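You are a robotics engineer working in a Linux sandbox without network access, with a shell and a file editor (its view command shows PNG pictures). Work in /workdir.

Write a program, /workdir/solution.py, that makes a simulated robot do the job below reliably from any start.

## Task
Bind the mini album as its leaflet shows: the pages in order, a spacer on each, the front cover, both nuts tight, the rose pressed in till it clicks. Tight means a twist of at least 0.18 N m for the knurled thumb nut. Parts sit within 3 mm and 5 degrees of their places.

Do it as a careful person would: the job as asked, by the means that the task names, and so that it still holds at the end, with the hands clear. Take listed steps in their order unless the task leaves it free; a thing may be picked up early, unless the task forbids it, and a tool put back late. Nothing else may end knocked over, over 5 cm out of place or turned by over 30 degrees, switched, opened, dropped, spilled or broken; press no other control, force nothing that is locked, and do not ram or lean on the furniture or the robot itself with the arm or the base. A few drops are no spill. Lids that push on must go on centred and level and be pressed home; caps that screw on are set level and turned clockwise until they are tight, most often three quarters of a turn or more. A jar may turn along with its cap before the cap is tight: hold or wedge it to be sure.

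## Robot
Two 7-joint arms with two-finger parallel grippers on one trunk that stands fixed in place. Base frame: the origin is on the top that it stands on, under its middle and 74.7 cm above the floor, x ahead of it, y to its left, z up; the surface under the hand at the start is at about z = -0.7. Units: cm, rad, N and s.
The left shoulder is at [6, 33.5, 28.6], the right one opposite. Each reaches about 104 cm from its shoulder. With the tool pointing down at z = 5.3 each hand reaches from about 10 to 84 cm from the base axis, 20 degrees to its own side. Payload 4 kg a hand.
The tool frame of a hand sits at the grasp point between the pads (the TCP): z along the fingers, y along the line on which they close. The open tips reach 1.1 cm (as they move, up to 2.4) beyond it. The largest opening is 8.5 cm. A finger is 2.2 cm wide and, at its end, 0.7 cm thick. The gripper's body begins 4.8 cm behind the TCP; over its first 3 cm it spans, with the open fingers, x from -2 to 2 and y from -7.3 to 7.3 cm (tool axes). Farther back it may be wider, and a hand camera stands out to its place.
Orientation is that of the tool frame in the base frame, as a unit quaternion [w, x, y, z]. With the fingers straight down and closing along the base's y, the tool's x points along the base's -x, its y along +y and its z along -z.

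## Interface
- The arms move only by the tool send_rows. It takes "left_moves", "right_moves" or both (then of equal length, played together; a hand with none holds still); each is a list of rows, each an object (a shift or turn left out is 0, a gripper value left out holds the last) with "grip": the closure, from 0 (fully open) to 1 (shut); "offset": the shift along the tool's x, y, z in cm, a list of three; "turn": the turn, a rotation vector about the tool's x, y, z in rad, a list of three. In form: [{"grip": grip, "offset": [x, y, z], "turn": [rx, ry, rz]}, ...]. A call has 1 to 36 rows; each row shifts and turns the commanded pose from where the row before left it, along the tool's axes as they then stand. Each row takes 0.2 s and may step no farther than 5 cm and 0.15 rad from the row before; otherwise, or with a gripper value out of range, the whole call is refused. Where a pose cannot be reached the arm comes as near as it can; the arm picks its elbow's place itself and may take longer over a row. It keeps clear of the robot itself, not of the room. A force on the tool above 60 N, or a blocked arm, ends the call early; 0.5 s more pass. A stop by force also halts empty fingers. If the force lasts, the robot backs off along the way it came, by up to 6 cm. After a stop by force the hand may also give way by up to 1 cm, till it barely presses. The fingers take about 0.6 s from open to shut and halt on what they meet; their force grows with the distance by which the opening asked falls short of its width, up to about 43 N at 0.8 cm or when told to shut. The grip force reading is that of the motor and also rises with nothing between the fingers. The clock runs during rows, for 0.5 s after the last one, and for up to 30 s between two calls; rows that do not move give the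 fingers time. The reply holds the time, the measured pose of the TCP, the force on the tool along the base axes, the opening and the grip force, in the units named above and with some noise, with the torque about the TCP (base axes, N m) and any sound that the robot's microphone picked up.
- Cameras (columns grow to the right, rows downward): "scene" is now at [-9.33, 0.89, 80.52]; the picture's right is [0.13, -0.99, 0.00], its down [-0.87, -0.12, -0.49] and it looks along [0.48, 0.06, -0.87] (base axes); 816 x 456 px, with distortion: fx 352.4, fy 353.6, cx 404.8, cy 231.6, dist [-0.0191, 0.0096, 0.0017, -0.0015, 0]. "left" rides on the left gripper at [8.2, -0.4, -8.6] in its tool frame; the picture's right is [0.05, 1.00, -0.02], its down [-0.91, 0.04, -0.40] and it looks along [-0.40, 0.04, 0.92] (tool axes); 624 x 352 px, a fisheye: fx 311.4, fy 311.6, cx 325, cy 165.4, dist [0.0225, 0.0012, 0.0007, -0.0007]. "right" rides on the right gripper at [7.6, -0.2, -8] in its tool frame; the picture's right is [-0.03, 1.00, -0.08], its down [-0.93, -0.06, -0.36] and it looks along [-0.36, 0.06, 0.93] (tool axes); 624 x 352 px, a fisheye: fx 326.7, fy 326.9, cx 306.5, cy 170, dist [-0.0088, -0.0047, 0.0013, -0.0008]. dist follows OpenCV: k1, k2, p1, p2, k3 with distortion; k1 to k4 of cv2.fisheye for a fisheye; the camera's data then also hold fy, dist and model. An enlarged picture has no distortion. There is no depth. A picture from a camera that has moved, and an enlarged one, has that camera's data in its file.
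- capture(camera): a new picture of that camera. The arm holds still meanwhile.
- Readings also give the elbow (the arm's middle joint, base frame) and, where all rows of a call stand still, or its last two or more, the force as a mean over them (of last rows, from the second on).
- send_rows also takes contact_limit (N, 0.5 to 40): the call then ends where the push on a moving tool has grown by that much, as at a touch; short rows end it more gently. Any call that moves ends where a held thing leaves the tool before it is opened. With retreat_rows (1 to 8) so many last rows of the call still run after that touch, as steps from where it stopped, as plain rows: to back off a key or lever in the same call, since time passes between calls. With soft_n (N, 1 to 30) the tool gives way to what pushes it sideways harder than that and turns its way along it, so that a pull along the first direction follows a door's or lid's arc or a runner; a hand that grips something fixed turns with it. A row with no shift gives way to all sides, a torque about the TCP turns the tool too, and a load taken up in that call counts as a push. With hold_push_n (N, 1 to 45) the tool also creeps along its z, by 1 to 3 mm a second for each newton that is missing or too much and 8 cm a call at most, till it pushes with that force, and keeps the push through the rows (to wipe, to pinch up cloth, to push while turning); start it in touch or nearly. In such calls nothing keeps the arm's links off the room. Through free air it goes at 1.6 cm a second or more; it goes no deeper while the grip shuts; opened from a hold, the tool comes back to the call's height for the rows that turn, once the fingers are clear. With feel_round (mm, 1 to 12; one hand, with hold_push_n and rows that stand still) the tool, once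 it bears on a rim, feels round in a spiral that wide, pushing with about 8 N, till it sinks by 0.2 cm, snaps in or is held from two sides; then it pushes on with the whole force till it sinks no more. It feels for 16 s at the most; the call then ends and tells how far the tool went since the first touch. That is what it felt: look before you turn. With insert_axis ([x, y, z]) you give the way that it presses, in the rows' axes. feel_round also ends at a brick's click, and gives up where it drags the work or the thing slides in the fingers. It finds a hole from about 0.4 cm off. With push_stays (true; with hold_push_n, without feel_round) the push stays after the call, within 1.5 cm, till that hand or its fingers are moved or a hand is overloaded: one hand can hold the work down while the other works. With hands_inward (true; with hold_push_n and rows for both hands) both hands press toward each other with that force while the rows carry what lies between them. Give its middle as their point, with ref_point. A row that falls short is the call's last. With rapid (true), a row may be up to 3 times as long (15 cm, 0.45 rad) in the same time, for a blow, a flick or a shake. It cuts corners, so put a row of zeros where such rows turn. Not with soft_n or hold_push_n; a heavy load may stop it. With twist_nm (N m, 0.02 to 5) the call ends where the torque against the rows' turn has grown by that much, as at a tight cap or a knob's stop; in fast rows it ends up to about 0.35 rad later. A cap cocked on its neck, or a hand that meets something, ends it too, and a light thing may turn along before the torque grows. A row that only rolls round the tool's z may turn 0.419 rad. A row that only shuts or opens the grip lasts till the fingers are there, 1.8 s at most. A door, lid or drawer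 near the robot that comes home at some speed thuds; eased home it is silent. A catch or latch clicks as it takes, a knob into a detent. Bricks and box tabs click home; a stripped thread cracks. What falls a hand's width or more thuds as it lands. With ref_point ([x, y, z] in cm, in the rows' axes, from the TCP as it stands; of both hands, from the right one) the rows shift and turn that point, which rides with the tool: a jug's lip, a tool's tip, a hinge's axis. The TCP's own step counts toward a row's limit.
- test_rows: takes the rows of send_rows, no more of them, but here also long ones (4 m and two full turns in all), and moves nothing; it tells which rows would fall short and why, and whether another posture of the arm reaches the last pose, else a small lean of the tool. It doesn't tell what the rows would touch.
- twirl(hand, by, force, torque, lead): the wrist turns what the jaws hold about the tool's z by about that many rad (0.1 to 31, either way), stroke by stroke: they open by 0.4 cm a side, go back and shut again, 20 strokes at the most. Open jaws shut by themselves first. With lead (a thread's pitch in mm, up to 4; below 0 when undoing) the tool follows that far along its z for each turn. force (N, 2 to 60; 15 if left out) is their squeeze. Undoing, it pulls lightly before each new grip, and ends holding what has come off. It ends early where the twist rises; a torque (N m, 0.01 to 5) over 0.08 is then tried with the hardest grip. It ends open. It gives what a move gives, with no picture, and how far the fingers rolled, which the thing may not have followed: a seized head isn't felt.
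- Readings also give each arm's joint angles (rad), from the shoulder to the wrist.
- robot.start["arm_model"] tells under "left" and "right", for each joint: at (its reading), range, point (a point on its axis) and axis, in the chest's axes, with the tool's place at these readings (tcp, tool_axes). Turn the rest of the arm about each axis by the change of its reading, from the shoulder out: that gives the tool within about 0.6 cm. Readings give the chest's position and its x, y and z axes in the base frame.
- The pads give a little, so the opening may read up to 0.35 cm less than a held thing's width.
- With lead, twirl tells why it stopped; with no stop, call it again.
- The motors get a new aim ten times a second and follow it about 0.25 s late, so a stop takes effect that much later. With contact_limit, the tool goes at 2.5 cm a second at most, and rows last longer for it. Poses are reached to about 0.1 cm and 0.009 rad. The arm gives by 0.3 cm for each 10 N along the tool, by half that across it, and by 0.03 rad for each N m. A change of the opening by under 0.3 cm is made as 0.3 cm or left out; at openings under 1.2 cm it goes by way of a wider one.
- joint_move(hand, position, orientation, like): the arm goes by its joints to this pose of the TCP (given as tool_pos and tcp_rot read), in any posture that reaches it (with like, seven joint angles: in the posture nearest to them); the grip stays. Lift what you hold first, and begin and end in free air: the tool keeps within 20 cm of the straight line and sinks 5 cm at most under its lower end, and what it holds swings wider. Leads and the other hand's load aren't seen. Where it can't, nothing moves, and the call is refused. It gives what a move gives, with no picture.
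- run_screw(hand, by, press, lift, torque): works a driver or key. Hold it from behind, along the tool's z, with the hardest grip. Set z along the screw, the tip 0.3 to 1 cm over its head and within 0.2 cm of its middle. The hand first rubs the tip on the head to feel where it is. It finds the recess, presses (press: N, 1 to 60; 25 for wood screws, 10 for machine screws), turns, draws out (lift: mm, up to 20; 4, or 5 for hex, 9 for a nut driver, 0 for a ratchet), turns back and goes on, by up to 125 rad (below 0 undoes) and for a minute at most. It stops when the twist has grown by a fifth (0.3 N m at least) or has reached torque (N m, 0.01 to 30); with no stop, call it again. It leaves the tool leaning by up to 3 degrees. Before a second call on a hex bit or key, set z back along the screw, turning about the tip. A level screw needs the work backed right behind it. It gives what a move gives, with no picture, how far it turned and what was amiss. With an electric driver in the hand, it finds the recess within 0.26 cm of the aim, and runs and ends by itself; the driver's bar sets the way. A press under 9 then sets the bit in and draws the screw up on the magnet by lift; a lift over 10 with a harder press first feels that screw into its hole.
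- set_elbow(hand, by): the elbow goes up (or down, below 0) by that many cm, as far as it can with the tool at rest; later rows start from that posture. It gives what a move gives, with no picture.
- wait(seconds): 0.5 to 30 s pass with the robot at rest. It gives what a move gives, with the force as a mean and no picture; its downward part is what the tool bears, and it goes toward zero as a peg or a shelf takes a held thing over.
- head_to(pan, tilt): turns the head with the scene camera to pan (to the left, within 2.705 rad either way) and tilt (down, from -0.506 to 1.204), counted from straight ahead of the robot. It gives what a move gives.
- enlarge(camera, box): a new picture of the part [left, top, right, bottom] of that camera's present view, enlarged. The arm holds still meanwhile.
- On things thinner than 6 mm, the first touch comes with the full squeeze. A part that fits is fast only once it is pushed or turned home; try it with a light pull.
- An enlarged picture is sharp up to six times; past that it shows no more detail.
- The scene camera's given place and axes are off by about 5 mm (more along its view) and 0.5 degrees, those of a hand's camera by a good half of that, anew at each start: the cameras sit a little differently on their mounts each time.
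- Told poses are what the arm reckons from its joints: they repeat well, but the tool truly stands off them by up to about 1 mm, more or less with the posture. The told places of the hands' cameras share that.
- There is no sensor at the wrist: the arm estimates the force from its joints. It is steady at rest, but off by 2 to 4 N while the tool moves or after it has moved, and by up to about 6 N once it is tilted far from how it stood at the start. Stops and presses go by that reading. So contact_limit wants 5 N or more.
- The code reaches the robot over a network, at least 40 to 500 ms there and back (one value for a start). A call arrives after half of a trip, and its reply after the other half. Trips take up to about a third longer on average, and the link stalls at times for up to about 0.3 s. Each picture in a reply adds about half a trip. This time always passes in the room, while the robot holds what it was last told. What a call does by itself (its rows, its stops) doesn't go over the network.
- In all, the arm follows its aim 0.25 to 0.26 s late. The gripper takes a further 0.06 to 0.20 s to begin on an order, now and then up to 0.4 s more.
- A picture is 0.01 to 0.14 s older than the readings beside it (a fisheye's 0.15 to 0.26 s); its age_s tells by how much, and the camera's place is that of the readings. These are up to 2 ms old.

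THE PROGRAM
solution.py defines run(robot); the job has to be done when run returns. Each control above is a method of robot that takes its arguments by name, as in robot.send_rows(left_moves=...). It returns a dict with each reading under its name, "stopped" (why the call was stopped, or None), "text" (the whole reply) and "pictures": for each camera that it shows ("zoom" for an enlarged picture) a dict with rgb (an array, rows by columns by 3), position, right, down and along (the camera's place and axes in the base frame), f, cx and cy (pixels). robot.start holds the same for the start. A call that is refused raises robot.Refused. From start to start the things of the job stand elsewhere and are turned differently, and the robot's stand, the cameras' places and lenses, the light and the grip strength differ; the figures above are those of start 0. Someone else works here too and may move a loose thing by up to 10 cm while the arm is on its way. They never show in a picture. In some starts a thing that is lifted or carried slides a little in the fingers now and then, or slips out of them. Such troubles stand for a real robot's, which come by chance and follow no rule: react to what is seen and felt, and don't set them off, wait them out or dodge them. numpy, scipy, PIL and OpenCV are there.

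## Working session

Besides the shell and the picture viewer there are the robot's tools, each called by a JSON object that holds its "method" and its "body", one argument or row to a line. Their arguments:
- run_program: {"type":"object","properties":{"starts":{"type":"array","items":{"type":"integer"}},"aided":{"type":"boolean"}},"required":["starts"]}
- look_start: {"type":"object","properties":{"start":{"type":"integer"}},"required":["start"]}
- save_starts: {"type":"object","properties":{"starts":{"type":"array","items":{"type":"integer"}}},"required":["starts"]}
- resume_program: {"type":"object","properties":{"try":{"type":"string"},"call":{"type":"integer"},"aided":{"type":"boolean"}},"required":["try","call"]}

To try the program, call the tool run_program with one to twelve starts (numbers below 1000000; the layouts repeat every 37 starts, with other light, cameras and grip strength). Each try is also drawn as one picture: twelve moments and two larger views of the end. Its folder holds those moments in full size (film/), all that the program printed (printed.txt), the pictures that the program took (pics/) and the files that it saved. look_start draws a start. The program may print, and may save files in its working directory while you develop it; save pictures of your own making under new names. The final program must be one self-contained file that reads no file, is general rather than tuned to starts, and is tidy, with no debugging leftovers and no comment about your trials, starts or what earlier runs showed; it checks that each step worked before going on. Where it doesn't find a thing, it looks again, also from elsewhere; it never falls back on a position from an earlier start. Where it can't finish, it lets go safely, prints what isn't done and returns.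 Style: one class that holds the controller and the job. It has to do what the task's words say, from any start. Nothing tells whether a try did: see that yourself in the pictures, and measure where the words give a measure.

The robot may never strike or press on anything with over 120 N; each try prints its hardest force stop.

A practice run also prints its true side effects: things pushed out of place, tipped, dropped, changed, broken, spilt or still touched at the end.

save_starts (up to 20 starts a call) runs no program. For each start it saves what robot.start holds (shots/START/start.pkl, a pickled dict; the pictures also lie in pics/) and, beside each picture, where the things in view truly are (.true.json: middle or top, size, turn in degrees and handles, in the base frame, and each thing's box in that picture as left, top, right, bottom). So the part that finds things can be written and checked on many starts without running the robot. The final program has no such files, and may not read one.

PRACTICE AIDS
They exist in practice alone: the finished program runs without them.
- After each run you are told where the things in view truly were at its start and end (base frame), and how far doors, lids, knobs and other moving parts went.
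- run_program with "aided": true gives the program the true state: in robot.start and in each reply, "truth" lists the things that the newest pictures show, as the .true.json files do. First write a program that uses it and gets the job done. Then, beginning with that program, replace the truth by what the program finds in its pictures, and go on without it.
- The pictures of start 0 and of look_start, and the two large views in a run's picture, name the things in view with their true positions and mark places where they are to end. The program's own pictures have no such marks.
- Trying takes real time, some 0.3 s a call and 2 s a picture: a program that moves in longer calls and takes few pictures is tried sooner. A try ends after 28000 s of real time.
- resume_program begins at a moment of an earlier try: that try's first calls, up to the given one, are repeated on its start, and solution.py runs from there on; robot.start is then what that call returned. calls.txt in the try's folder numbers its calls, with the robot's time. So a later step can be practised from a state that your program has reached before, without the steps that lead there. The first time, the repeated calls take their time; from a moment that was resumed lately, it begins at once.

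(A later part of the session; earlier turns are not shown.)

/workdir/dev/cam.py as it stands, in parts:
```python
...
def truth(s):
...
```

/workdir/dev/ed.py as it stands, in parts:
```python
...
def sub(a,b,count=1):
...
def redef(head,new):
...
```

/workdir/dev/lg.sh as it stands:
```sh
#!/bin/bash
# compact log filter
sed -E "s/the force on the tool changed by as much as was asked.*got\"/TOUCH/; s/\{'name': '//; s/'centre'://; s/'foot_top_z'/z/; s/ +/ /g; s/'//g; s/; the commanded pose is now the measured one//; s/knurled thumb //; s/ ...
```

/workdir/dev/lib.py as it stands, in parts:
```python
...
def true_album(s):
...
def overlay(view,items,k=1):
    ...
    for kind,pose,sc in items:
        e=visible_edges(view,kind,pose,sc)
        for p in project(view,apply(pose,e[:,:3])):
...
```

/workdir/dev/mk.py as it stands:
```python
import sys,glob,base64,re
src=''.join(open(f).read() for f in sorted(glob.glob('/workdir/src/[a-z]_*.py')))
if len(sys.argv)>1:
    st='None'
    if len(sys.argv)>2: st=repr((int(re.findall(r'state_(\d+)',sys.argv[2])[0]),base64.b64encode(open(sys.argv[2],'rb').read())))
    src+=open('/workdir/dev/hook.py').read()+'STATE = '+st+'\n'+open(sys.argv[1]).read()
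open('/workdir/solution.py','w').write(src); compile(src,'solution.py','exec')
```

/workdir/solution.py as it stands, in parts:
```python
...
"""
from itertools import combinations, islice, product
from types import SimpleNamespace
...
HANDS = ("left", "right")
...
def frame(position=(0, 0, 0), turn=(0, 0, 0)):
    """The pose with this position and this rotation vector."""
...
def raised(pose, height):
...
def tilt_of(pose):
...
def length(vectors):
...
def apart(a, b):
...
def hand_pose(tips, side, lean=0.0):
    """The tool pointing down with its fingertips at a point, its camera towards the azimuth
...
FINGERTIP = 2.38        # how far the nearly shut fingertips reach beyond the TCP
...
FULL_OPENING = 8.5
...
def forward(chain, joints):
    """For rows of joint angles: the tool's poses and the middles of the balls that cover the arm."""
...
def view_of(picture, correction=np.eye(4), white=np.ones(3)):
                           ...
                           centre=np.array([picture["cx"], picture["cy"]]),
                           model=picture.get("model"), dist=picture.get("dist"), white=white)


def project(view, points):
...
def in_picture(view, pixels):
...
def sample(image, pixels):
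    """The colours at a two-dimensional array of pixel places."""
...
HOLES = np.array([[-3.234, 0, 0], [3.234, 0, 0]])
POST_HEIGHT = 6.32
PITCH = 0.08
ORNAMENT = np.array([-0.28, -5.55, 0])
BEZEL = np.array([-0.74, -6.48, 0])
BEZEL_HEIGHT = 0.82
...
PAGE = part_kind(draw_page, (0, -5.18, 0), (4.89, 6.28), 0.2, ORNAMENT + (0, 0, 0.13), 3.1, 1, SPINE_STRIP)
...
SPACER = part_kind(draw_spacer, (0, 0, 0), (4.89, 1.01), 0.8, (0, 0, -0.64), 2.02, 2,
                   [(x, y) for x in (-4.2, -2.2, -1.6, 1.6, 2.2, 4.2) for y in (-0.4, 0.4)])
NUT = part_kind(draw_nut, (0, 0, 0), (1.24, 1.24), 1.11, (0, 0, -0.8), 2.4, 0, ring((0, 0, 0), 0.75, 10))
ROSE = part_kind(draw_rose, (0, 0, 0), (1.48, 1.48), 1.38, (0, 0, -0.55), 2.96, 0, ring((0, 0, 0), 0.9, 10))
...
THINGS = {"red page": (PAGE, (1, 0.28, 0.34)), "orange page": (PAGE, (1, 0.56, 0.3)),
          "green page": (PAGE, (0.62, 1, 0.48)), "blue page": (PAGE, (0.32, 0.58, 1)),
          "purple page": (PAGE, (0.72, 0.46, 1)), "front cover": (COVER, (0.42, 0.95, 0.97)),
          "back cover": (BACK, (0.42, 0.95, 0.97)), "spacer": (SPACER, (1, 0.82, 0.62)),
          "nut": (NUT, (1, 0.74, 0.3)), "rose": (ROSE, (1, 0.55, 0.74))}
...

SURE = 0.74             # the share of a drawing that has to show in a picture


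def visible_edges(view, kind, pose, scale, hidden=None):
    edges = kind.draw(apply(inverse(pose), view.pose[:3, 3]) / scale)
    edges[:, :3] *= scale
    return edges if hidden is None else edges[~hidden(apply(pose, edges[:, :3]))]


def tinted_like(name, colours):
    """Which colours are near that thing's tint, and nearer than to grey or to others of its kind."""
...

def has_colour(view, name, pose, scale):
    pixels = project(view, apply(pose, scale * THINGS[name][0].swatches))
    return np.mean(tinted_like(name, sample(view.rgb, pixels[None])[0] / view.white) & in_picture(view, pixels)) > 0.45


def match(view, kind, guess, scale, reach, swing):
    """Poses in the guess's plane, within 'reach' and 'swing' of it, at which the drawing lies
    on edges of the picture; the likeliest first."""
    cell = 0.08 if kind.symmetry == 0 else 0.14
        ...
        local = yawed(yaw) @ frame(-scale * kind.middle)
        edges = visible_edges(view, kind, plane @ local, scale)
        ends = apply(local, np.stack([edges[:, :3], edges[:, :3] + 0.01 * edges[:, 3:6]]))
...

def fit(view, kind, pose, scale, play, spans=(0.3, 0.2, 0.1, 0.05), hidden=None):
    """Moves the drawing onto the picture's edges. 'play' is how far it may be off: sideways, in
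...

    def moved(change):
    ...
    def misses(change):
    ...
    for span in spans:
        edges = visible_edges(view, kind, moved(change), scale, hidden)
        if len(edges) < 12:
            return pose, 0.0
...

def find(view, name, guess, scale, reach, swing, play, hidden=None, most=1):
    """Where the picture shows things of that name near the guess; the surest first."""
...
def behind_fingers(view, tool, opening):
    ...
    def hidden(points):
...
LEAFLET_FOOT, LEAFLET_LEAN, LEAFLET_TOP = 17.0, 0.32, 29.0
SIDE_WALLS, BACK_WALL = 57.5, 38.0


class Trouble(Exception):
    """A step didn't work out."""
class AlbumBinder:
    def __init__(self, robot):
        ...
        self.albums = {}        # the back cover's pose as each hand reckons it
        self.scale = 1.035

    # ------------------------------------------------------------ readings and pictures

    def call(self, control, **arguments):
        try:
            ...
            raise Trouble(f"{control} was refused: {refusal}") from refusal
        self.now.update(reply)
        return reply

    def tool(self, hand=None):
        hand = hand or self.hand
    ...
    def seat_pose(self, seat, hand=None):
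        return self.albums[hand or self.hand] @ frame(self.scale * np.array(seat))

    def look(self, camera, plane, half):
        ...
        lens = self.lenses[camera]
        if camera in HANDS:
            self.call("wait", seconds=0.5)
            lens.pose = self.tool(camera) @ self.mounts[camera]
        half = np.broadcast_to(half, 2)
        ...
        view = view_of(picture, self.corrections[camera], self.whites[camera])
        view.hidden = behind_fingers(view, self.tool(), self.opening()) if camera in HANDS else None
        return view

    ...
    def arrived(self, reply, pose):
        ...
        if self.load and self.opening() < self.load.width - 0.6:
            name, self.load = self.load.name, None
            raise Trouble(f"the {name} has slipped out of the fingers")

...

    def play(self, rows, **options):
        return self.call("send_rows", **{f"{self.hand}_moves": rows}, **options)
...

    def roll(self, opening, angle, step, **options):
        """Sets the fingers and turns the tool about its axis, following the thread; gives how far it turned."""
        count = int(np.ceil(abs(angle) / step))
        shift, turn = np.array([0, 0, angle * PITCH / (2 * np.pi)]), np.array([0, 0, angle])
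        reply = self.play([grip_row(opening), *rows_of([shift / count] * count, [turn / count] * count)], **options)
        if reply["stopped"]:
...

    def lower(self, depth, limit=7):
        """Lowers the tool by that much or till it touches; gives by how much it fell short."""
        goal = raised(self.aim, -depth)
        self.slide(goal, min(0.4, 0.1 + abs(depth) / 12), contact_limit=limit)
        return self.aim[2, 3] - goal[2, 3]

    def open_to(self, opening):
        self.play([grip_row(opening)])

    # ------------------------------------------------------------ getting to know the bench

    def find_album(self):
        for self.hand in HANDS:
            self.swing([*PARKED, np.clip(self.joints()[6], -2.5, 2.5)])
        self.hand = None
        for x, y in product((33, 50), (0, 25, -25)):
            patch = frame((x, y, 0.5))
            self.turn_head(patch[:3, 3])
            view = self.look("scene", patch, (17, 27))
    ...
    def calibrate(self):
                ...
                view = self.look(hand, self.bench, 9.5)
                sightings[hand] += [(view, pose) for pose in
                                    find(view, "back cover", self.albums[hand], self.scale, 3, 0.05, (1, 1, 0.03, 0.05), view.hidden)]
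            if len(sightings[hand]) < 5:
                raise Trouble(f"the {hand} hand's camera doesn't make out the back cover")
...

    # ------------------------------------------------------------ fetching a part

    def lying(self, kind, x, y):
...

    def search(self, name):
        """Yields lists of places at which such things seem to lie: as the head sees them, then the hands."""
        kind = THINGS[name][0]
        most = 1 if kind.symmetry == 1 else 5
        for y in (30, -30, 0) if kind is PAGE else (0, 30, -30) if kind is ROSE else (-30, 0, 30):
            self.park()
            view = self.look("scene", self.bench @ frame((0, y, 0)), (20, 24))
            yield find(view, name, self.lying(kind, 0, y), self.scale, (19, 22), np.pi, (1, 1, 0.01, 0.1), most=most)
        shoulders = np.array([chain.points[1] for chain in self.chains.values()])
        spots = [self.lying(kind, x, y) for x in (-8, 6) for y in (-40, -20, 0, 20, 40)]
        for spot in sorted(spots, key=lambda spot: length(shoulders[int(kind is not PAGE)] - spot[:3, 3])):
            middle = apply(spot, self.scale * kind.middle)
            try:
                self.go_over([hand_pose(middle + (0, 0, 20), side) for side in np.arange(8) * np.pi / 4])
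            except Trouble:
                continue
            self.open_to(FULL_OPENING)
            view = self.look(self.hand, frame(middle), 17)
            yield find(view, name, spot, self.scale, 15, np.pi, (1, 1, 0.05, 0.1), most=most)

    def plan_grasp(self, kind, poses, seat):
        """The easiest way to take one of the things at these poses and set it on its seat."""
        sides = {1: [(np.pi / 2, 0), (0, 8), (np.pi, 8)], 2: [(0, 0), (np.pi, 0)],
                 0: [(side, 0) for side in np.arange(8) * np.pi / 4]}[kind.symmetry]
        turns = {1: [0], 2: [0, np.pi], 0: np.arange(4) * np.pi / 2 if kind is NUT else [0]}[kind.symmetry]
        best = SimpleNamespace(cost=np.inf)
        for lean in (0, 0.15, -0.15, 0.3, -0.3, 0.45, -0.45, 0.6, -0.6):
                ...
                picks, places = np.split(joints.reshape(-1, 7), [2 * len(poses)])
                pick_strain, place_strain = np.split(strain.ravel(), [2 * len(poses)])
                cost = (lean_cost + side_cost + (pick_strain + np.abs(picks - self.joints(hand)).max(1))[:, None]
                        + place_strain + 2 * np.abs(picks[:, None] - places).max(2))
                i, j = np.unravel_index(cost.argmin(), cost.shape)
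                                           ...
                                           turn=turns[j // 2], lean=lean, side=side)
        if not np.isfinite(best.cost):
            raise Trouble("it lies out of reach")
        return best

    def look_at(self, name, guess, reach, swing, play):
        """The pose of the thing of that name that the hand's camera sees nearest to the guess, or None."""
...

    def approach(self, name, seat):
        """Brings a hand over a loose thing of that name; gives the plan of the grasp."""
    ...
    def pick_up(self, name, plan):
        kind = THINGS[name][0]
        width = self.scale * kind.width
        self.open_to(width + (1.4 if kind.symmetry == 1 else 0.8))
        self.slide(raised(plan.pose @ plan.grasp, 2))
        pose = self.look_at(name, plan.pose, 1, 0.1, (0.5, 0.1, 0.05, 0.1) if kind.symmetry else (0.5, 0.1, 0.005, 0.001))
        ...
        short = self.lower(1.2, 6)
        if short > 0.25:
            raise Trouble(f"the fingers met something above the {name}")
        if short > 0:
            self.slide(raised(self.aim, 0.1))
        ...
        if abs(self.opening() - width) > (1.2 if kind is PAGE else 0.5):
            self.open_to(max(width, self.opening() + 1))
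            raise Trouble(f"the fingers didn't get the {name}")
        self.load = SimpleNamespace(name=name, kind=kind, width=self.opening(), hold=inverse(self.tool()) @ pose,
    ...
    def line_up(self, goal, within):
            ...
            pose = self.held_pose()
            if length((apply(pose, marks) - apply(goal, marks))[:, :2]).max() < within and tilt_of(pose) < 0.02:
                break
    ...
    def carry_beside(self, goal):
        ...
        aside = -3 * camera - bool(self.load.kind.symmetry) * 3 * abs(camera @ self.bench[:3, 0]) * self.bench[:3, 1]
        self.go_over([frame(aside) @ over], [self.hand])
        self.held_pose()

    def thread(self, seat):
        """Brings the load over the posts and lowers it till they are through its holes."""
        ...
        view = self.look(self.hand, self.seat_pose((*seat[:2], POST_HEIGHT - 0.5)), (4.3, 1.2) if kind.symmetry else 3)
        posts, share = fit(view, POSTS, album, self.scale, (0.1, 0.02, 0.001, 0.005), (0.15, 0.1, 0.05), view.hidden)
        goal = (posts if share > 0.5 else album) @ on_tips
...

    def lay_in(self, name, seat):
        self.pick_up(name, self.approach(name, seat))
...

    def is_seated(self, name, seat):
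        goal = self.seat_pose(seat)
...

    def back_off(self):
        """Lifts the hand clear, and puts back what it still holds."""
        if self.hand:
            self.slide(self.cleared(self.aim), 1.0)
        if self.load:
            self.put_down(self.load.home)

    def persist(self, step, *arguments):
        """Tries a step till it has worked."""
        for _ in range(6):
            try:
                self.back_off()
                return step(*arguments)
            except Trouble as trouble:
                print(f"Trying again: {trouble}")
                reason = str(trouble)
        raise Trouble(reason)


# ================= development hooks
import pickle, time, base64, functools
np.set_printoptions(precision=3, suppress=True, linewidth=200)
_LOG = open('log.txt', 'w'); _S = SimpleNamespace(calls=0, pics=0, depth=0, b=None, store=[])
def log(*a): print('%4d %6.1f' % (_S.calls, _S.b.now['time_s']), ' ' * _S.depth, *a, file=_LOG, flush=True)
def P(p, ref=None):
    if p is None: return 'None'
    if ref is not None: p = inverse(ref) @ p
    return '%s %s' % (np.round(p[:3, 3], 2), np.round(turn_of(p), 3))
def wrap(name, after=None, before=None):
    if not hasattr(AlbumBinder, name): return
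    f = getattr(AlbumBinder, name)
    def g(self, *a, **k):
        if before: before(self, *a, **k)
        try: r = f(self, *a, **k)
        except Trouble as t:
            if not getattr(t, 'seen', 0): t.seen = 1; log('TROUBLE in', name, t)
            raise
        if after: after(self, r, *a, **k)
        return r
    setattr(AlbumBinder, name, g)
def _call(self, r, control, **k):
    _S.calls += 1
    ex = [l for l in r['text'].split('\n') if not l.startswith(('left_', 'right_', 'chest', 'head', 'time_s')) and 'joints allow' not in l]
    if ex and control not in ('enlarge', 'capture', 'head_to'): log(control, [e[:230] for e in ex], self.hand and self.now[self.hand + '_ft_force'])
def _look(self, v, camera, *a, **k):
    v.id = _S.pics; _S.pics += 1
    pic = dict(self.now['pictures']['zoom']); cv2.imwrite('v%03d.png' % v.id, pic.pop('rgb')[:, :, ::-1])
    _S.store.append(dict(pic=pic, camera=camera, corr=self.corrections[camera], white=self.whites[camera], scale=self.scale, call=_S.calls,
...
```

```bash
cd /workdir && grep -h "fit v" runs/013*/log.txt runs/012*/log.txt | awk '{print $6}' | sort -n | tr '\n' ' '; echo; cat > dev/q.py <<'E'
exec(open('/workdir/dev/lib.py').read())
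for s in range(37):
    T=truth(s); A,sc=true_album(s)
    r=[t for t in T if t['name'].startswith('resin')]
    print(s,[(round(float(np.degrees(wrapped(np.radians(t['yaw']+90)-yaw_of(A))))),np.round(apply(inverse(A),t['centre'])[:2]).tolist()) for t in r],[(t['name'][:8],t.get('tilt')) for t in T if t.get('tilt',0)>2 and 'leaflet' not in t['name']],end='; ')
E
python3 dev/q.py; grep -h -B3 -A6 "left the tool" runs/013*/log.txt runs/01[012]*/log.txt | dev/lg.sh 150 | head -60
```

```text
0.62 0.62 0.75 0.78 0.78 0.84 0.91 0.95 0.97 0.98 0.98 1.00 1.00 1.00 1.00 1.00 1.00 1.00 1.00 1.00 1.00 1.00 1.00 1.00 1.00 1.00 1.00 1.00 1.00 1.00 1.00 1.00 1.00 1.00 1.00 1.00 1.00 1.00 1.00 1.00 1.00 1.00 1.00 1.00 1.00 1.00 1.00 1.00 1.00 1.00 1.00 
0 [(0, [11.0, 7.0])] []; 1 [(0, [11.0, 7.0])] []; 2 [(0, [12.0, 7.0])] []; 3 [(0, [11.0, 7.0])] []; 4 [(0, [12.0, 7.0])] []; 5 [(0, [12.0, 7.0])] []; 6 [(0, [11.0, 7.0])] []; 7 [(0, [12.0, 7.0])] []; 8 [(0, [11.0, 7.0])] []; 9 [(0, [11.0, 7.0])] []; 10 [(-1, [11.0, 7.0])] []; 11 [(0, [12.0, 7.0])] []; 12 [(0, [11.0, 7.0])] []; 13 [(0, [11.0, 7.0])] []; 14 [(0, [12.0, 7.0])] []; 15 [(0, [11.0, 7.0])] []; 16 [(0, [12.0, 7.0])] []; 17 [(0, [12.0, 7.0])] []; 18 [(0, [11.0, 7.0])] []; 19 [(0, [11.0, 7.0])] []; 20 [(0, [12.0, 7.0])] []; 21 [(0, [11.0, 7.0])] []; 22 [(0, [12.0, 7.0])] []; 23 [(0, [11.0, 7.0])] []; 24 [(0, [11.0, 7.0])] []; 25 [(0, [11.0, 7.0])] []; 26 [(0, [11.0, 7.0])] []; 27 [(0, [11.0, 7.0])] []; 28 [(0, [12.0, 7.0])] []; 29 [(0, [11.0, 7.0])] []; 30 [(0, [12.0, 7.0])] []; 31 [(0, [12.0, 7.0])] []; 32 [(0, [12.0, 7.0])] []; 33 [(0, [12.0, 7.0])] []; 34 [(0, [11.0, 7.0])] []; 35 [(0, [12.0, 7.0])] []; 36 [(0, [11.0, 7.0])] [];  258 363.0 look_at v66 spacer [1.0] [0.01 0.03 -0.08] [0.01 -0.008 -0. ] | album: [9.76 -44.57 0.54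] [-0.002 0.003 0.047]
 260 366.0 lower 1.20 short 0.00 [-0.7, 0.6, 0.6] err [0.012 0.005 -0.04 ]
 261 367.0 shut 2.09 72.8 [-0.6, 0.4, 1.1]
 262 369.5 send_rows [stopped in row 10 (right hand): the held thing left the tool] [-1.0, -0.3, -0.7]
 265 374.0 plan 1 right cost 5.6 side 3.14 lean 0.00 turn 3.14 [-0.821 0.427 -0.003 2.029 0. 0.683 -2.488] [31.65 -60.23 1.03] [-0.001 -0.002 -0.166]
 269 381.3 look_at v68 spacer [0.99, 0.54] [-0.3 0.13 -0.22] [0.003 0.011 0.004] | album: [9.84 -44.63 0.61] [0.002 0.009 0.046]
 273 385.4 look_at v69 spacer [1.0, 0.57] [0.03 0.01 -0.05] [-0.002 -0.005 -0. ] | album: [9.88 -44.61 0.56] [0. 0.003 0.046]
 275 388.4 lower 1.20 short 0.00 [-0.6, -0.1, -1.7] err [-0.013 0.005 0.037]
 276 389.6 shut 2.09 72.7 [-0.6, -0.2, -1.6]
 280 398.8 look_at v70 spacer [0.96, 0.44] [-0.04 0.02 -0.06] [-0. 0.001 -0.005] | album: [-3.03 -2.99 9.53] [0.007 0.001 3.136]
--
 306 430.2 look_at v77 blue page [0.98, 0.4] [0.01 0.03 -0.02] [-0.001 0.001 0. ] | album: [8.55 34.77 0.64] [-0. 0.002 0. ]
 308 433.3 lower 1.20 short 0.00 [-1.9, -0.2, 2.8] err [-0.012 -0.025 0.024]
 309 435.0 shut 2.28 73.0 [-2.0, -0.2, 2.9]
 311 438.8 joint_move [stopped (left hand): the held thing left the tool] [-4.5, -3.2, 0.9]
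 311 438.8 TROUBLE in swing the blue page has slipped out of the fingers
 314 442.8 plan 1 left cost 2.1 side 1.57 lean 0.00 turn 0.00 [0.599 0.595 0.017 1.703 0.018 0.844 -1.938] [47.07 12.87 1. ] [0.02 -0.01 -0.23]
 318 450.5 look_at v79 blue page [1.0, 0.69, 0.32] [-0.51 0.3 0.02] [-0.021 0.008 0.002] | album: [9.69 30.34 0.67] [0.001 0.001 -0.018]
 322 454.5 look_at v80 blue page [0.98] [0.01 0.01 -0.01] [-0.001 0.001 0. ] | album: [9.7 30.35 0.66] [-0.001 0.001 -0.018]
 324 457.5 lower 1.20 short 0.00 [-0.2, -0.9, 0.3] err [-0.014 -0. -0.017]
 325 458.7 shut 2.28 72.3 [-0.2, -0.9, 0.6]
--
 546 796.6 look_at v140 nut [0.94, 0.38] [0.01 -0.03 -0.02] [0.001 0.002 0. ] | album: [-8.12 -46.43 0.92] [-0.001 -0.002 -0.002]
 548 799.6 lower 1.20 short 0.00 [0.9, 0.5, 3.2] err [0.003 0.011 0.02 ]
 549 800.8 shut 2.52 40.5 [0.8, 0.6, 3.2]
 550 803.3 send_rows [stopped in row 9 (left hand): the held thing left the tool] [1.4, 1.0, 0.4]
 555 811.0 plan 1 left cost 11.2 side 0.00 lean 0.00 turn 0.00 [1.316 0.972 -0.172 0.901 0.152 1.275 -1.391] [18.14 -30.57 2.45] [-0.003 -0.005 -0.067
 560 820.4 look_at v142 nut [0.83] [0.32 0.05 -0.39] [0.002 0.001 -0.001] | album: [-8.02 -44.1 0.96] [-0.002 -0.004 -0.002]
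 564 824.4 look_at v143 nut [0.91] [0.02 0. -0.04] [0.001 0.003 -0. ] | album: [-8. -44.1 0.91] [-0. -0.001 -0.002]
 566 827.3 lower 1.20 short 0.00 [1.8, 0.7, 5.2] err [-0.016 -0.021 0.022]
 567 828.5 shut 2.52 41.1 [2.0, 0.8, 5.3]
 571 836.1 look_at v144 nut [0.92, 0.18] [0.01 -0.01 -0.02] [0. -0.001 0. ] | album: [0.41 -0.02 9.8 ] [0.002 -0.001 -0.004]
--
 337 535.7 look_at v46 purple page [1.0] [0.01 0.01 -0.02] [-0. 0.001 0. ] | album: [-4.58 18.06 0.58] [0.001 0.002 -0. ]
 339 539.3 lower 1.20 short 0.00 [-0.3, -0.1, -1.3] err [-0.016 -0.004 0.032]
 340 540.9 shut 3.0 42.6 [-0.2, 0.0, -1.2]
 341 543.8 send_rows [stopped in row 9 (left hand): the held thing left the tool] [0.0, 0.2, -1.6]
 344 549.0 plan 1 left cost 2.3 side 1.57 lean 0.00 turn 0.00 [0.244 0.216 -0.015 2.389 0.002 0.534 -1.666] [31.49 31.87 0.52] [-0.003 -0.003 -0.164]
 348 558.2 look_at v48 purple page [0.99, 0.55, 0.36] [0.15 0.24 0.48] [0.007 0.006 -0.001] | album: [-4.51 18.54 0.61] [0.005 0.003 -0.011]
 352 563.0 look_at v49 purple page [0.97] [0.01 -0.01 -0.01] [0. 0.001 0. ] | album: [-4.5 18.53 0.61] [0.005 0.004 -0.011]
 354 566.6 lower 1.20 short 0.00 [-0.3, -0.7, 0.6] err [-0.037 -0.023 0.06 ]
 355 568.0 shut 3.0 42.5 [0.7, -0.4, -0.3]
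 359 574.5 look_at v50 purple page [0.97] [-0.16 0.04 0.12] [0.008 0.005 -0.001] | album: [-0.1 -2.53 8.85] [0.002 0.002 -0.005]
```

```bash
cd /workdir && cp -r src dev/src_bak1 && cat > dev/q.py <<'E'
exec(open('/workdir/dev/ed.py').read())
sub('''SURE = 0.74             # the share of a drawing that has to show in a picture
''','''SURE = 0.74             # the share of a drawing that has to show in a picture
LIKELY = 0.55           # the share that is enough where the part is known to be
''')
redef('def has_colour(','''
def has_colour(view, name, pose, scale):
    kind = THINGS[name][0]
    pixels = project(view, apply(pose, scale * kind.swatches))
    colours = sample(view.rgb, pixels[None])[0]
    glaring = (colours[:, :2].min(1) > 225) & (kind in (NUT, SPACER))
    return np.mean((tinted_like(name, colours / view.white) | glaring) & in_picture(view, pixels)) > 0.45
'''.replace('(kind in (NUT, SPACER))','(name in ("nut", "spacer"))'))
redef('def find(view','''
def find(view, name, guess, scale, reach, swing, play, most=1, needed=SURE):
    """Where the picture shows things of that name near the guess; the surest first."""
    kind = THINGS[name][0]
    likely = (pose for pose in match(view, kind, guess, scale, reach, swing) if has_colour(view, name, pose, scale))
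    fits = [fit(view, kind, pose, scale, play) for pose in islice(likely, 2 * most + 1)]
    if kind.symmetry == 1 and all(share < 0.85 for _, share in fits):
        fits += [fit(view, kind, pose, scale, play, (0.8, 0.6, 0.4, *SPANS)) for pose, _ in fits]
    found = []
    for pose, share in sorted(fits, key=lambda pair: -pair[1]):
        if share >= needed and all(apart(pose, other) > 1.8 for other in found):
            found.append(pose)
    return found[:most]
''')
sub('''

def visible_edges(view, kind, pose, scale, hidden=None):
    edges = kind.draw(apply(inverse(pose), view.pose[:3, 3]) / scale)
    edges[:, :3] *= scale
    return edges if hidden is None else edges[~hidden(apply(pose, edges[:, :3]))]
''','''SPANS = (0.3, 0.2, 0.1, 0.05)


def drawn_edges(view, kind, pose, scale):
    edges = kind.draw(apply(inverse(pose), view.pose[:3, 3]) / scale)
    edges[:, :3] *= scale
    return edges
''')
sub('edges = visible_edges(view, kind, plane @ local, scale)','edges = drawn_edges(view, kind, plane @ local, scale)')
sub('spans=(0.3, 0.2, 0.1, 0.05), hidden=None):','spans=SPANS):')
sub('''        edges = visible_edges(view, kind, moved(change), scale, hidden)
''','''        edges = drawn_edges(view, kind, moved(change), scale)
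        if view.hidden:
            edges = edges[~view.hidden(apply(moved(change), edges[:, :3]))]
''')
sub('white=white)','white=white, hidden=None)')
sub('''        view.hidden = behind_fingers(view, self.tool(), self.opening()) if camera in HANDS else None
''','''        if camera in HANDS:
            view.hidden = behind_fingers(view, self.tool(), self.opening())
''')
sub('''                sightings[hand] += [(view, pose) for pose in
                                    find(view, "back cover", self.albums[hand], self.scale, 3, 0.05, (1, 1, 0.03, 0.05), view.hidden)]
''','''                found = find(view, "back cover", self.albums[hand], self.scale, 3, 0.05, (1, 1, 0.03, 0.05))
                sightings[hand] += [(view, pose) for pose in found]
''')
sub('''        self.scale = 1.035
''','''        self.scale = 1.035
        self.last_seen = None   # where the part of the present step last was
        self.offered = False    # whether that part has been brought to its seat
        self.clicked = False    # whether a click has been heard since
''')
sub('''        self.now.update(reply)
        return reply
''','''        self.now.update(reply)
        self.clicked |= bool(re.search("heard:.*(snap|click)", reply["text"]))
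        return reply
''')
sub('from itertools','import re\nfrom itertools')
sub('''SIDE_WALLS, BACK_WALL = 57.5, 38.0
''','''SIDE_WALLS, BACK_WALL = 57.5, 38.0
STROKE = 5.0                            # how far the hand turns a nut with one grip
TIGHT = 0.26                            # the twist that a nut has to withstand: 0.18 N m and a margin
''')
redef('    def lower(self','''
    def lower(self, depth, limit=7):
        """Lowers the tool by that much or till it bears on something; gives by how much it fell short."""
        goal = raised(self.aim, -depth)
        for attempt in range(5):
            height = self.aim[2, 3]
            if self.slide(goal, min(0.4, 0.1 + apart(self.aim, goal) / 12), contact_limit=limit):
                break
            if attempt and self.aim[2, 3] > height - 0.1 or self.aim[2, 3] < goal[2, 3] + 0.15:
                break
        return self.aim[2, 3] - goal[2, 3]

    def push(self, force, **options):
        """Presses straight down with that force for a moment."""
        self.play([{}] * 10, hold_push_n=force, insert_axis=(-self.aim[2, :3]).tolist(), **options)
        self.call("wait", seconds=0.5)
        self.aim = self.tool()
''')
sub('''    def play(self''','''    def reach_over(self, point, sides):
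        """Brings the hand over a point of the album; gives the tool's pose with the fingertips on it."""
        hand = self.hand or HANDS[1]
        return self.go_over([self.seat_pose(point, hand) @ hand_pose((0, 0, 0), side) for side in sides], [hand])

    def play(self''')
sub('''    # ------------------------------------------------------------ fetching a part
''','''    def survey(self):
        """Finds the album and sets the cameras right; gives the order of the pages."""
        self.find_album()
        order = self.read_leaflet()
        self.calibrate()
        return order

    # ------------------------------------------------------------ fetching a part
''')
redef('    def search(self','''
    def search(self, name):
        """Yields lists of places at which such things seem to lie: as the head sees them, then the hands."""
        kind = THINGS[name][0]
        most, play = (1, (1, 1, 0.05, 0.1)) if kind.symmetry == 1 else (5, (1, 1, 0.01, 0.1))
        areas = (30, -30, 0) if kind is PAGE else (0, 30, -30) if kind is ROSE else (-30, 0, 30)
        for y in areas:
            self.park()
            view = self.look("scene", self.bench @ frame((-2, y, 0)), (22, 26))
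            yield find(view, name, self.lying(kind, -2, y), self.scale, (21, 24), np.pi, play, most)
        spots = list(product((-10, 6), (-44, -22, 0, 22, 44)))
        first = (-10, areas[0])
        if self.last_seen is not None:
            first = np.minimum(apply(inverse(self.bench), self.last_seen)[:2], (8, np.inf))
            spots.append(first)
        for x, y in sorted(spots, key=lambda spot: length(np.subtract(spot, first))):
            middle = apply(self.bench, (x, y, 0))
            try:
                self.go_over([hand_pose(middle, side, lean) @ frame((0, 0, -20))
                              for side in np.arange(8) * np.pi / 4 for lean in (0, -0.3)])
            except Trouble:
                continue
            self.open_to(FULL_OPENING)
            view = self.look(self.hand, frame(middle), 17)
            yield find(view, name, self.lying(kind, x, y), self.scale, 15, np.pi, play, most)
''')
redef('    def look_at(self','''
    def look_at(self, name, guess, reach, swing, play, needed=LIKELY):
        """The pose of the thing of that name that the hand's camera sees near the guess, or None."""
        kind = THINGS[name][0]
        view = self.look(self.hand, guess @ frame(self.scale * kind.middle), self.scale * kind.half + reach)
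        found = find(view, name, guess, self.scale, reach, swing, play, 1 + (reach > 2 and kind.symmetry != 1), needed)
        return min(found, key=lambda pose: apart(pose, guess), default=None)
''')
redef('    def approach(self','''
    def sightings(self, name, mistaken):
        for poses in self.search(name):
            poses = [pose for pose in poses if all(apart(pose, other) > 1.5 for other in mistaken)]
            if poses:
                return poses
        raise Trouble(f"no {name} is to be seen within reach")

    def approach(self, name, seat):
        """Brings a hand over a loose thing of that name; gives the plan of the grasp."""
        kind = THINGS[name][0]
        mistaken, seen = [], None
        for _ in range(10):
            poses = self.sightings(name, mistaken) if seen is None else [seen]
            plan, seen = self.plan_grasp(kind, poses, seat), None
            if plan is None:
                mistaken += poses
                continue
            self.travel(plan.hand, plan.joints, self.cleared(plan.pose @ plan.grasp))
            self.open_to(FULL_OPENING)
            seen = self.look_at(name, plan.pose, 3, 0.2, (1, 1, 0.05 if kind.symmetry else 0.005, 0.1), SURE)
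            if seen is None:
                mistaken.append(plan.pose)
            elif apart(seen, plan.pose) < 2:
                plan.pose = seen
                return plan
        raise Trouble(f"the {name} isn't where it was seen")
''')
sub('''        if not np.isfinite(best.cost):
            raise Trouble("it lies out of reach")
        return best
''','''        return best if np.isfinite(best.cost) else None
''')
sub('''                pick_strain, place_strain = np.split(strain.ravel(), [2 * len(poses)])
''','''                pick_strain, place_strain = np.split(strain.ravel(), [2 * len(poses)])
                pick_strain += np.repeat([self.misgiving(pose @ grasp) for pose in poses], 2)
''')
sub('''    def plan_grasp(self''','''    def misgiving(self, tool):
        """A cost for a grasp that is like one that has failed."""
        return sum(30 + 30 * (tool[:3, 1] @ failed[:3, 1]) ** 4 for failed in self.misses if apart(tool, failed) < 2.5)

    def plan_grasp(self''')
sub('''        self.offered = False  ''','''        self.misses = []        # the tool's poses in which it failed to take that part
        self.offered = False  ''')
sub('''        width = self.scale * kind.width
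        self.open_to(width + (1.4''','''        width = self.scale * kind.width
        self.last_seen = apply(plan.pose, self.scale * kind.middle)
        self.open_to(width + (1.4''')
sub('''        if short > 0.25:
            raise''','''        if short > 0.25:
            self.misses.append(self.aim)
            raise''')
sub('''            self.open_to(max(width, self.opening() + 1))
''','''            self.misses.append(self.aim)
''')
sub('(0.15, 0.1, 0.05), view.hidden)','(0.15, 0.1, 0.05))')
redef('    def is_seated(self','')
redef('    def lay_in(self','''
    def inspect(self, name, seat):
        """The pose of the thing of that name on its seat or just above it, or None."""
        kind, goal = THINGS[name][0], self.seat_pose(seat)
        play = (0.5, 0.5, 0.1, 0.1) if kind.symmetry else (0.5, 0.5, 0.01, 0.001)
        there = self.hand and length((self.aim - self.seat_pose(seat + kind.grip))[:2, 3]) < 2
        for sides in ([None] if there else []) + [[np.pi / 2], [0, np.pi], [np.pi / 4, -np.pi / 4]]:
            if sides:
                self.reach_over(seat + kind.grip, sides)
            self.open_to(FULL_OPENING)
            pose = self.look_at(name, goal, 1, 0.1, play)
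            if pose is not None and length((pose - goal)[:2, 3]) < 0.5:
                return pose
        return None

    def press_on(self, point, force):
        """Presses on a point of the album with the shut fingertips."""
        pose = self.reach_over(point, (0, np.pi))
        self.open_to(0)
        self.lower((self.aim - pose)[2, 3] + 0.3)
        self.push(force)
        self.slide(self.cleared(raised(self.aim, 3)))

    def lay_in(self, name, seat):
        """Fetches a thing of that name and leaves it on the posts, as far down as it goes."""
        if not self.offered or self.inspect(name, seat) is None:
            self.pick_up(name, self.approach(name, seat))
            self.thread(seat)
            self.lower((self.tool() @ self.load.hold - self.seat_pose(seat))[2, 3] + 0.03, 8)
            self.release()
        for _ in range(3):
            pose = self.inspect(name, seat)
            if pose is not None and (name == "nut" or apart(pose, self.seat_pose(seat)) < 0.35 and tilt_of(pose) < 0.08):
                return
            if name != "nut":
                self.press_on(seat, 6)
        raise Trouble(f"the {name} doesn't lie in its place")

    # ------------------------------------------------------------ the nuts

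    def twist(self):
        return self.now[f"{self.hand}_ft_torque"][2]

    def is_tight(self, free):
        """Nips the nut with a firm grip; the twist that it bears is what ends when the fingers open."""
        for angle in (0.022, 0.03, 0.04, 0.06, 0.1):
            self.roll(0, angle)
            held = self.twist()
            self.open_to(free)
            held -= self.twist()
            if not 0.07 < held < TIGHT:
                break
        return held >= TIGHT

    def tighten(self, seat):
        """Turns the nut on that post clockwise, stroke by stroke, till it is tight."""
        towards = self.seat_pose(seat)[:3, 3] - self.chains[self.hand or HANDS[1]].points[1]
        middle = np.arctan2(towards[1], towards[0]) - yaw_of(self.bench)
        tool = self.reach_over(seat - (0, 0, 0.68), [middle])
        self.open_to(FULL_OPENING)
        nut = self.look_at("nut", self.seat_pose(seat), 1, 0, (0.1, 0.5, 0.005, 0.001))
        rise = NUT_RISE if nut is None else (nut - self.seat_pose(seat))[2, 3]
        light, free = self.scale * NUT.width + np.array([-0.3, 0.9])
        self.open_to(free)
        if self.lower((self.aim - tool)[2, 3]) > 0.2:
            raise Trouble("the fingers don't get round the nut")
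        wound = turned = 0.0
        for _ in range(20):
            if turned * PITCH / (2 * np.pi) > rise - 0.12 and self.is_tight(free):
                return self.slide(self.cleared(self.aim))
            if wound > -STROKE / 4:
                wound += self.roll(free, -STROKE / 2 - wound)
            angle = self.roll(light, STROKE / 2 - wound)
            wound, turned = wound + angle, turned + angle
        raise Trouble("the nut doesn't come tight")

    # ------------------------------------------------------------ the rose

    def enter_bezel(self, cover_seat):
        """Brings the rose over the cover's bezel and pushes it in."""
        on_rim = frame(self.scale * (BEZEL + (0, 0, BEZEL_HEIGHT + ROSE.thickness)))
        self.carry_beside(self.seat_pose(cover_seat) @ on_rim)
        cover = self.look_at("front cover", self.seat_pose(cover_seat), 1, 0.05, (0.3, 0.3, 0.05, 0.05))
        if cover is None:
            raise Trouble("the bezel isn't to be seen")
        self.line_up(raised(cover @ on_rim, 0.3), 0.05)
        self.clicked = False
        if self.lower(1.1) > 0.55:
            self.push(10, feel_round=3)
        self.push(45)

    def press_rose(self, cover_seat):
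        seat = cover_seat + BEZEL + (0, 0, BEZEL_HEIGHT + ROSE.thickness - 0.6)
        if not self.offered or self.inspect("rose", seat) is None:
            self.pick_up("rose", self.approach("rose", seat))
            self.enter_bezel(cover_seat)
            self.release()
            if self.inspect("rose", seat) is None:
                raise Trouble("the rose isn't in the bezel")
        if not self.clicked:
            self.press_on(seat + (0, 0, 0.4), 45)
        if not self.clicked:
            raise Trouble("the rose hasn't clicked")
''')
sub('def roll(self, opening, angle, step, **options):','def roll(self, opening, angle):')
sub('count = int(np.ceil(abs(angle) / step))\n        shift, turn','count = int(np.ceil(abs(angle) / 0.41))\n        shift, turn')
sub('[turn / count] * count)], **options)','[turn / count] * count)])')
sub('PITCH = 0.08\n','PITCH = 0.08\nNUT_RISE = 0.4          # how far above its seat a nut meets the thread\n')
sub('''        self.go_over([frame(aside) @ over], [self.hand])
        self.held_pose()
''','''        self.go_over([frame(aside) @ over], [self.hand])
        self.offered = True
        self.held_pose()
''')
sub('and tilt_of(pose) < 0.02:','and tilt_of(inverse(goal) @ pose) < 0.02:')
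sub('''            name, self.load = self.load.name, None
''','''            name, self.load, self.last_seen = self.load.name, None, self.tool()[:3, 3]
''')
sub('''        return self.albums[hand or self.hand] @''','''        return self.albums[hand or self.hand or HANDS[1]] @''')
redef('    def back_off(self','''
    def back_off(self):
        """Lifts the hand clear, and puts back what it still holds."""
        if self.hand and not self.load:
            self.open_to(self.opening() + 1)
        if self.hand:
            self.slide(self.cleared(self.aim), 1.0)
        if self.load:
            self.put_down(self.load.home)
''')
redef('    def persist(self','''
    def persist(self, step, *arguments):
        """Tries a step till it has worked."""
        self.last_seen, self.misses, self.offered = None, [], False
        for attempt in range(ATTEMPTS):
            try:
                if attempt:
                    self.back_off()
                return step(*arguments)
            except Trouble as trouble:
                if attempt == ATTEMPTS - 1:
                    raise
                print(f"Trying again: {trouble}.")

    def stand_clear(self):
        for _ in range(3):
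            try:
                self.back_off()
                return self.park()
            except Trouble as trouble:
                print(f"The hand isn't clear yet: {trouble}.")

    # ------------------------------------------------------------ the whole job

    def steps(self, order):
        """What is to be done, in turn: the words for each step, its method and its arguments."""
        steps, top = [], np.zeros(3)
        for name in [*(name for page in order for name in (page, "spacer")), "front cover"]:
            top = top + (0, 0, THINGS[name][0].thickness)
            steps.append((f"laying in the {name}", self.lay_in, name, top))
        seats = top + HOLES + (0, 0, NUT.thickness)
        for which, seat in zip(("first", "second"), seats):
            steps.append((f"setting on the {which} nut", self.lay_in, "nut", seat + (0, 0, NUT_RISE / 2)))
            steps.append((f"tightening the {which} nut", self.tighten, seat))
        steps.append(("trying the first nut again", self.tighten, seats[0]))
        return steps + [("pressing in the rose", self.press_rose, top)]

    def bind(self):
        to_do = [("the whole job",)]
        try:
            to_do = self.steps(self.persist(self.survey))
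            while to_do:
                self.persist(*to_do[0][1:])
                to_do.pop(0)
            print("The album is bound.")
        except Trouble as trouble:
            print(f"Giving up, as {trouble}. Not done: {', '.join(words for words, *_ in to_do)}.")
        self.stand_clear()


def run(robot):
    AlbumBinder(robot).bind()
''')
sub('TIGHT = 0.26 ','ATTEMPTS = 8\nTIGHT = 0.26 ')
E
python3 dev/q.py; sed -i 's/visible_edges/drawn_edges/' dev/lib.py
cat > dev/e1.py <<'E'
def _truths(b):
    T=[t for t in b.now.get('truth',[]) if t['name'].startswith(('knurl','album front','resin')) and t['centre'][2]>b.bench[2,3]+3]
    return [(t['name'][:5],t['centre'],t['yaw'],t['foot_top_z'],t['tilt']) for t in T]
def _roll(b,r,o,a):
    h=b.hand; log('roll %.1f %.2f -> %.2f'%(o,a,r),'q7 %.2f q3 %.2f'%(b.joints()[6],b.joints()[2]),'w',b.opening(),b.now[h+'_grip_force'],'F',b.now[h+'_ft_force'],'Tz',b.twist(),'tips',np.round(apply(inverse(b.albums[h])@b.tool(),(0,0,FINGERTIP)),2),'room %.1f'%b.clearance(h)(forward(b.chains[h],b.joints())[1]).min())
wrap('roll',_roll)
wrap('is_tight',lambda b,r,*a: log('is_tight',r,b.twist()))
wrap('push',lambda b,r,*a,**k: log('push',a,k,b.now[b.hand+'_ft_force'],'tips',np.round(apply(inverse(b.albums[b.hand])@b.tool(),(0,0,FINGERTIP)),2),b.clicked))
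wrap('release',lambda b,r: abs((b.tool()-b.aim)[2,3])>0.15 and log('AIM OFF',(b.tool()-b.aim)[:3,3]))
wrap('inspect',lambda b,r,name,seat: (name in('nut','rose') or r is None) and log('inspect',name,P(r,b.seat_pose(seat)),_truths(b)))
def experiment(b):
    if STATE is None: b.order=b.persist(b.survey); b.k=0
    steps=b.steps(b.order)
    try:
        for b.k in range(b.k,len(steps)):
            if SKIP(b.k,steps[b.k][0]): continue
            checkpoint(b,'%d %s %s'%(b.k,steps[b.k][0],time.strftime('%H:%M:%S')))
            b.persist(*steps[b.k][1:])
    except Trouble as t: log('GIVING UP',t); print('GIVING UP',t)
    checkpoint(b,'end '+time.strftime('%H:%M:%S')); b.stand_clear()
E
(cat dev/e1.py; echo 'SKIP=lambda k,w: False') > dev/full.py; python3 dev/mk.py dev/full.py; python3 -m pyflakes solution.py 2>&1 | head
```

```text
python3.13: No module named pyflakes
```

{"method": "run_program", "body": {
  "starts": [1],
  "aided": true
}}

```text
start 1: the program ran to its end; ended at 1058 s after 698 calls; force stops 0; side effects: none; picture: runs/018_start1/film.png
truly, at the start (base frame, cm): red album page middle [32.3, 15.4, 1.3], turned -102.0 degrees; spine spacer middle [31.9, -50.7, 0.4], turned 100.0 degrees; orange album page middle [42.0, -3.2, 1.2], turned -102.0 degrees; spine spacer middle [30.8, -55.8, 0.4], turned 78.0 degrees; green album page middle [34.3, -39.5, 1.3], turned -102.0 degrees; spine spacer middle [31.3, -59.9, 0.4], turned 81.0 degrees; blue album page middle [45.3, 12.6, 1.3], turned -102.0 degrees; spine spacer middle [19.5, -49.1, 0.4], turned 70.0 degrees; purple album page middle [28.9, -0.4, 1.3], turned -102.0 degrees; spine spacer middle [15.7, -53.0, 0.4], turned 70.0 degrees; album front cover middle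 [21.3, -36.7, 1.3], turned -102.0 degrees; knurled thumb nut middle [21.5, -57.9, 0.6], turned -34.0 degrees; knurled thumb nut middle [13.5, -56.6, 0.6], turned -37.0 degrees; resin rose middle [42.3, -15.4, 0.9], turned -102.0 degrees; album leaflet middle [61.8, -2.9, 13.1], turned -101.0 degrees; album work board middle [31.6, -20.0, 0.0], turned -102.0 degrees
truly, at the end (base frame, cm): red album page middle [29.8, -19.6, 0.8], turned -102.0 degrees; spine spacer middle [30.9, -14.4, 1.9], turned -102.0 degrees; orange album page middle [29.8, -19.7, 1.8], turned -102.0 degrees; spine spacer middle [30.9, -14.4, 0.9], turned 78.0 degrees; green album page middle [29.8, -19.7, 2.8], turned -102.0 degrees; blue album page middle [29.8, -19.7, 3.8], turned -102.0 degrees; purple album page middle [29.8, -19.7, 4.9], turned -102.0 degrees; album front cover middle [29.8, -19.6, 6.0], turned -102.0 degrees; knurled thumb nut middle [27.6, -13.7, 6.3], turned -161.0 degrees; knurled thumb nut middle [34.1, -15.1, 6.3], turned -163.0 degrees; resin rose middle [28.8, -20.8, 6.8], turned -121.0 degrees
Trying again: the spacer has slipped out of the fingers.
```

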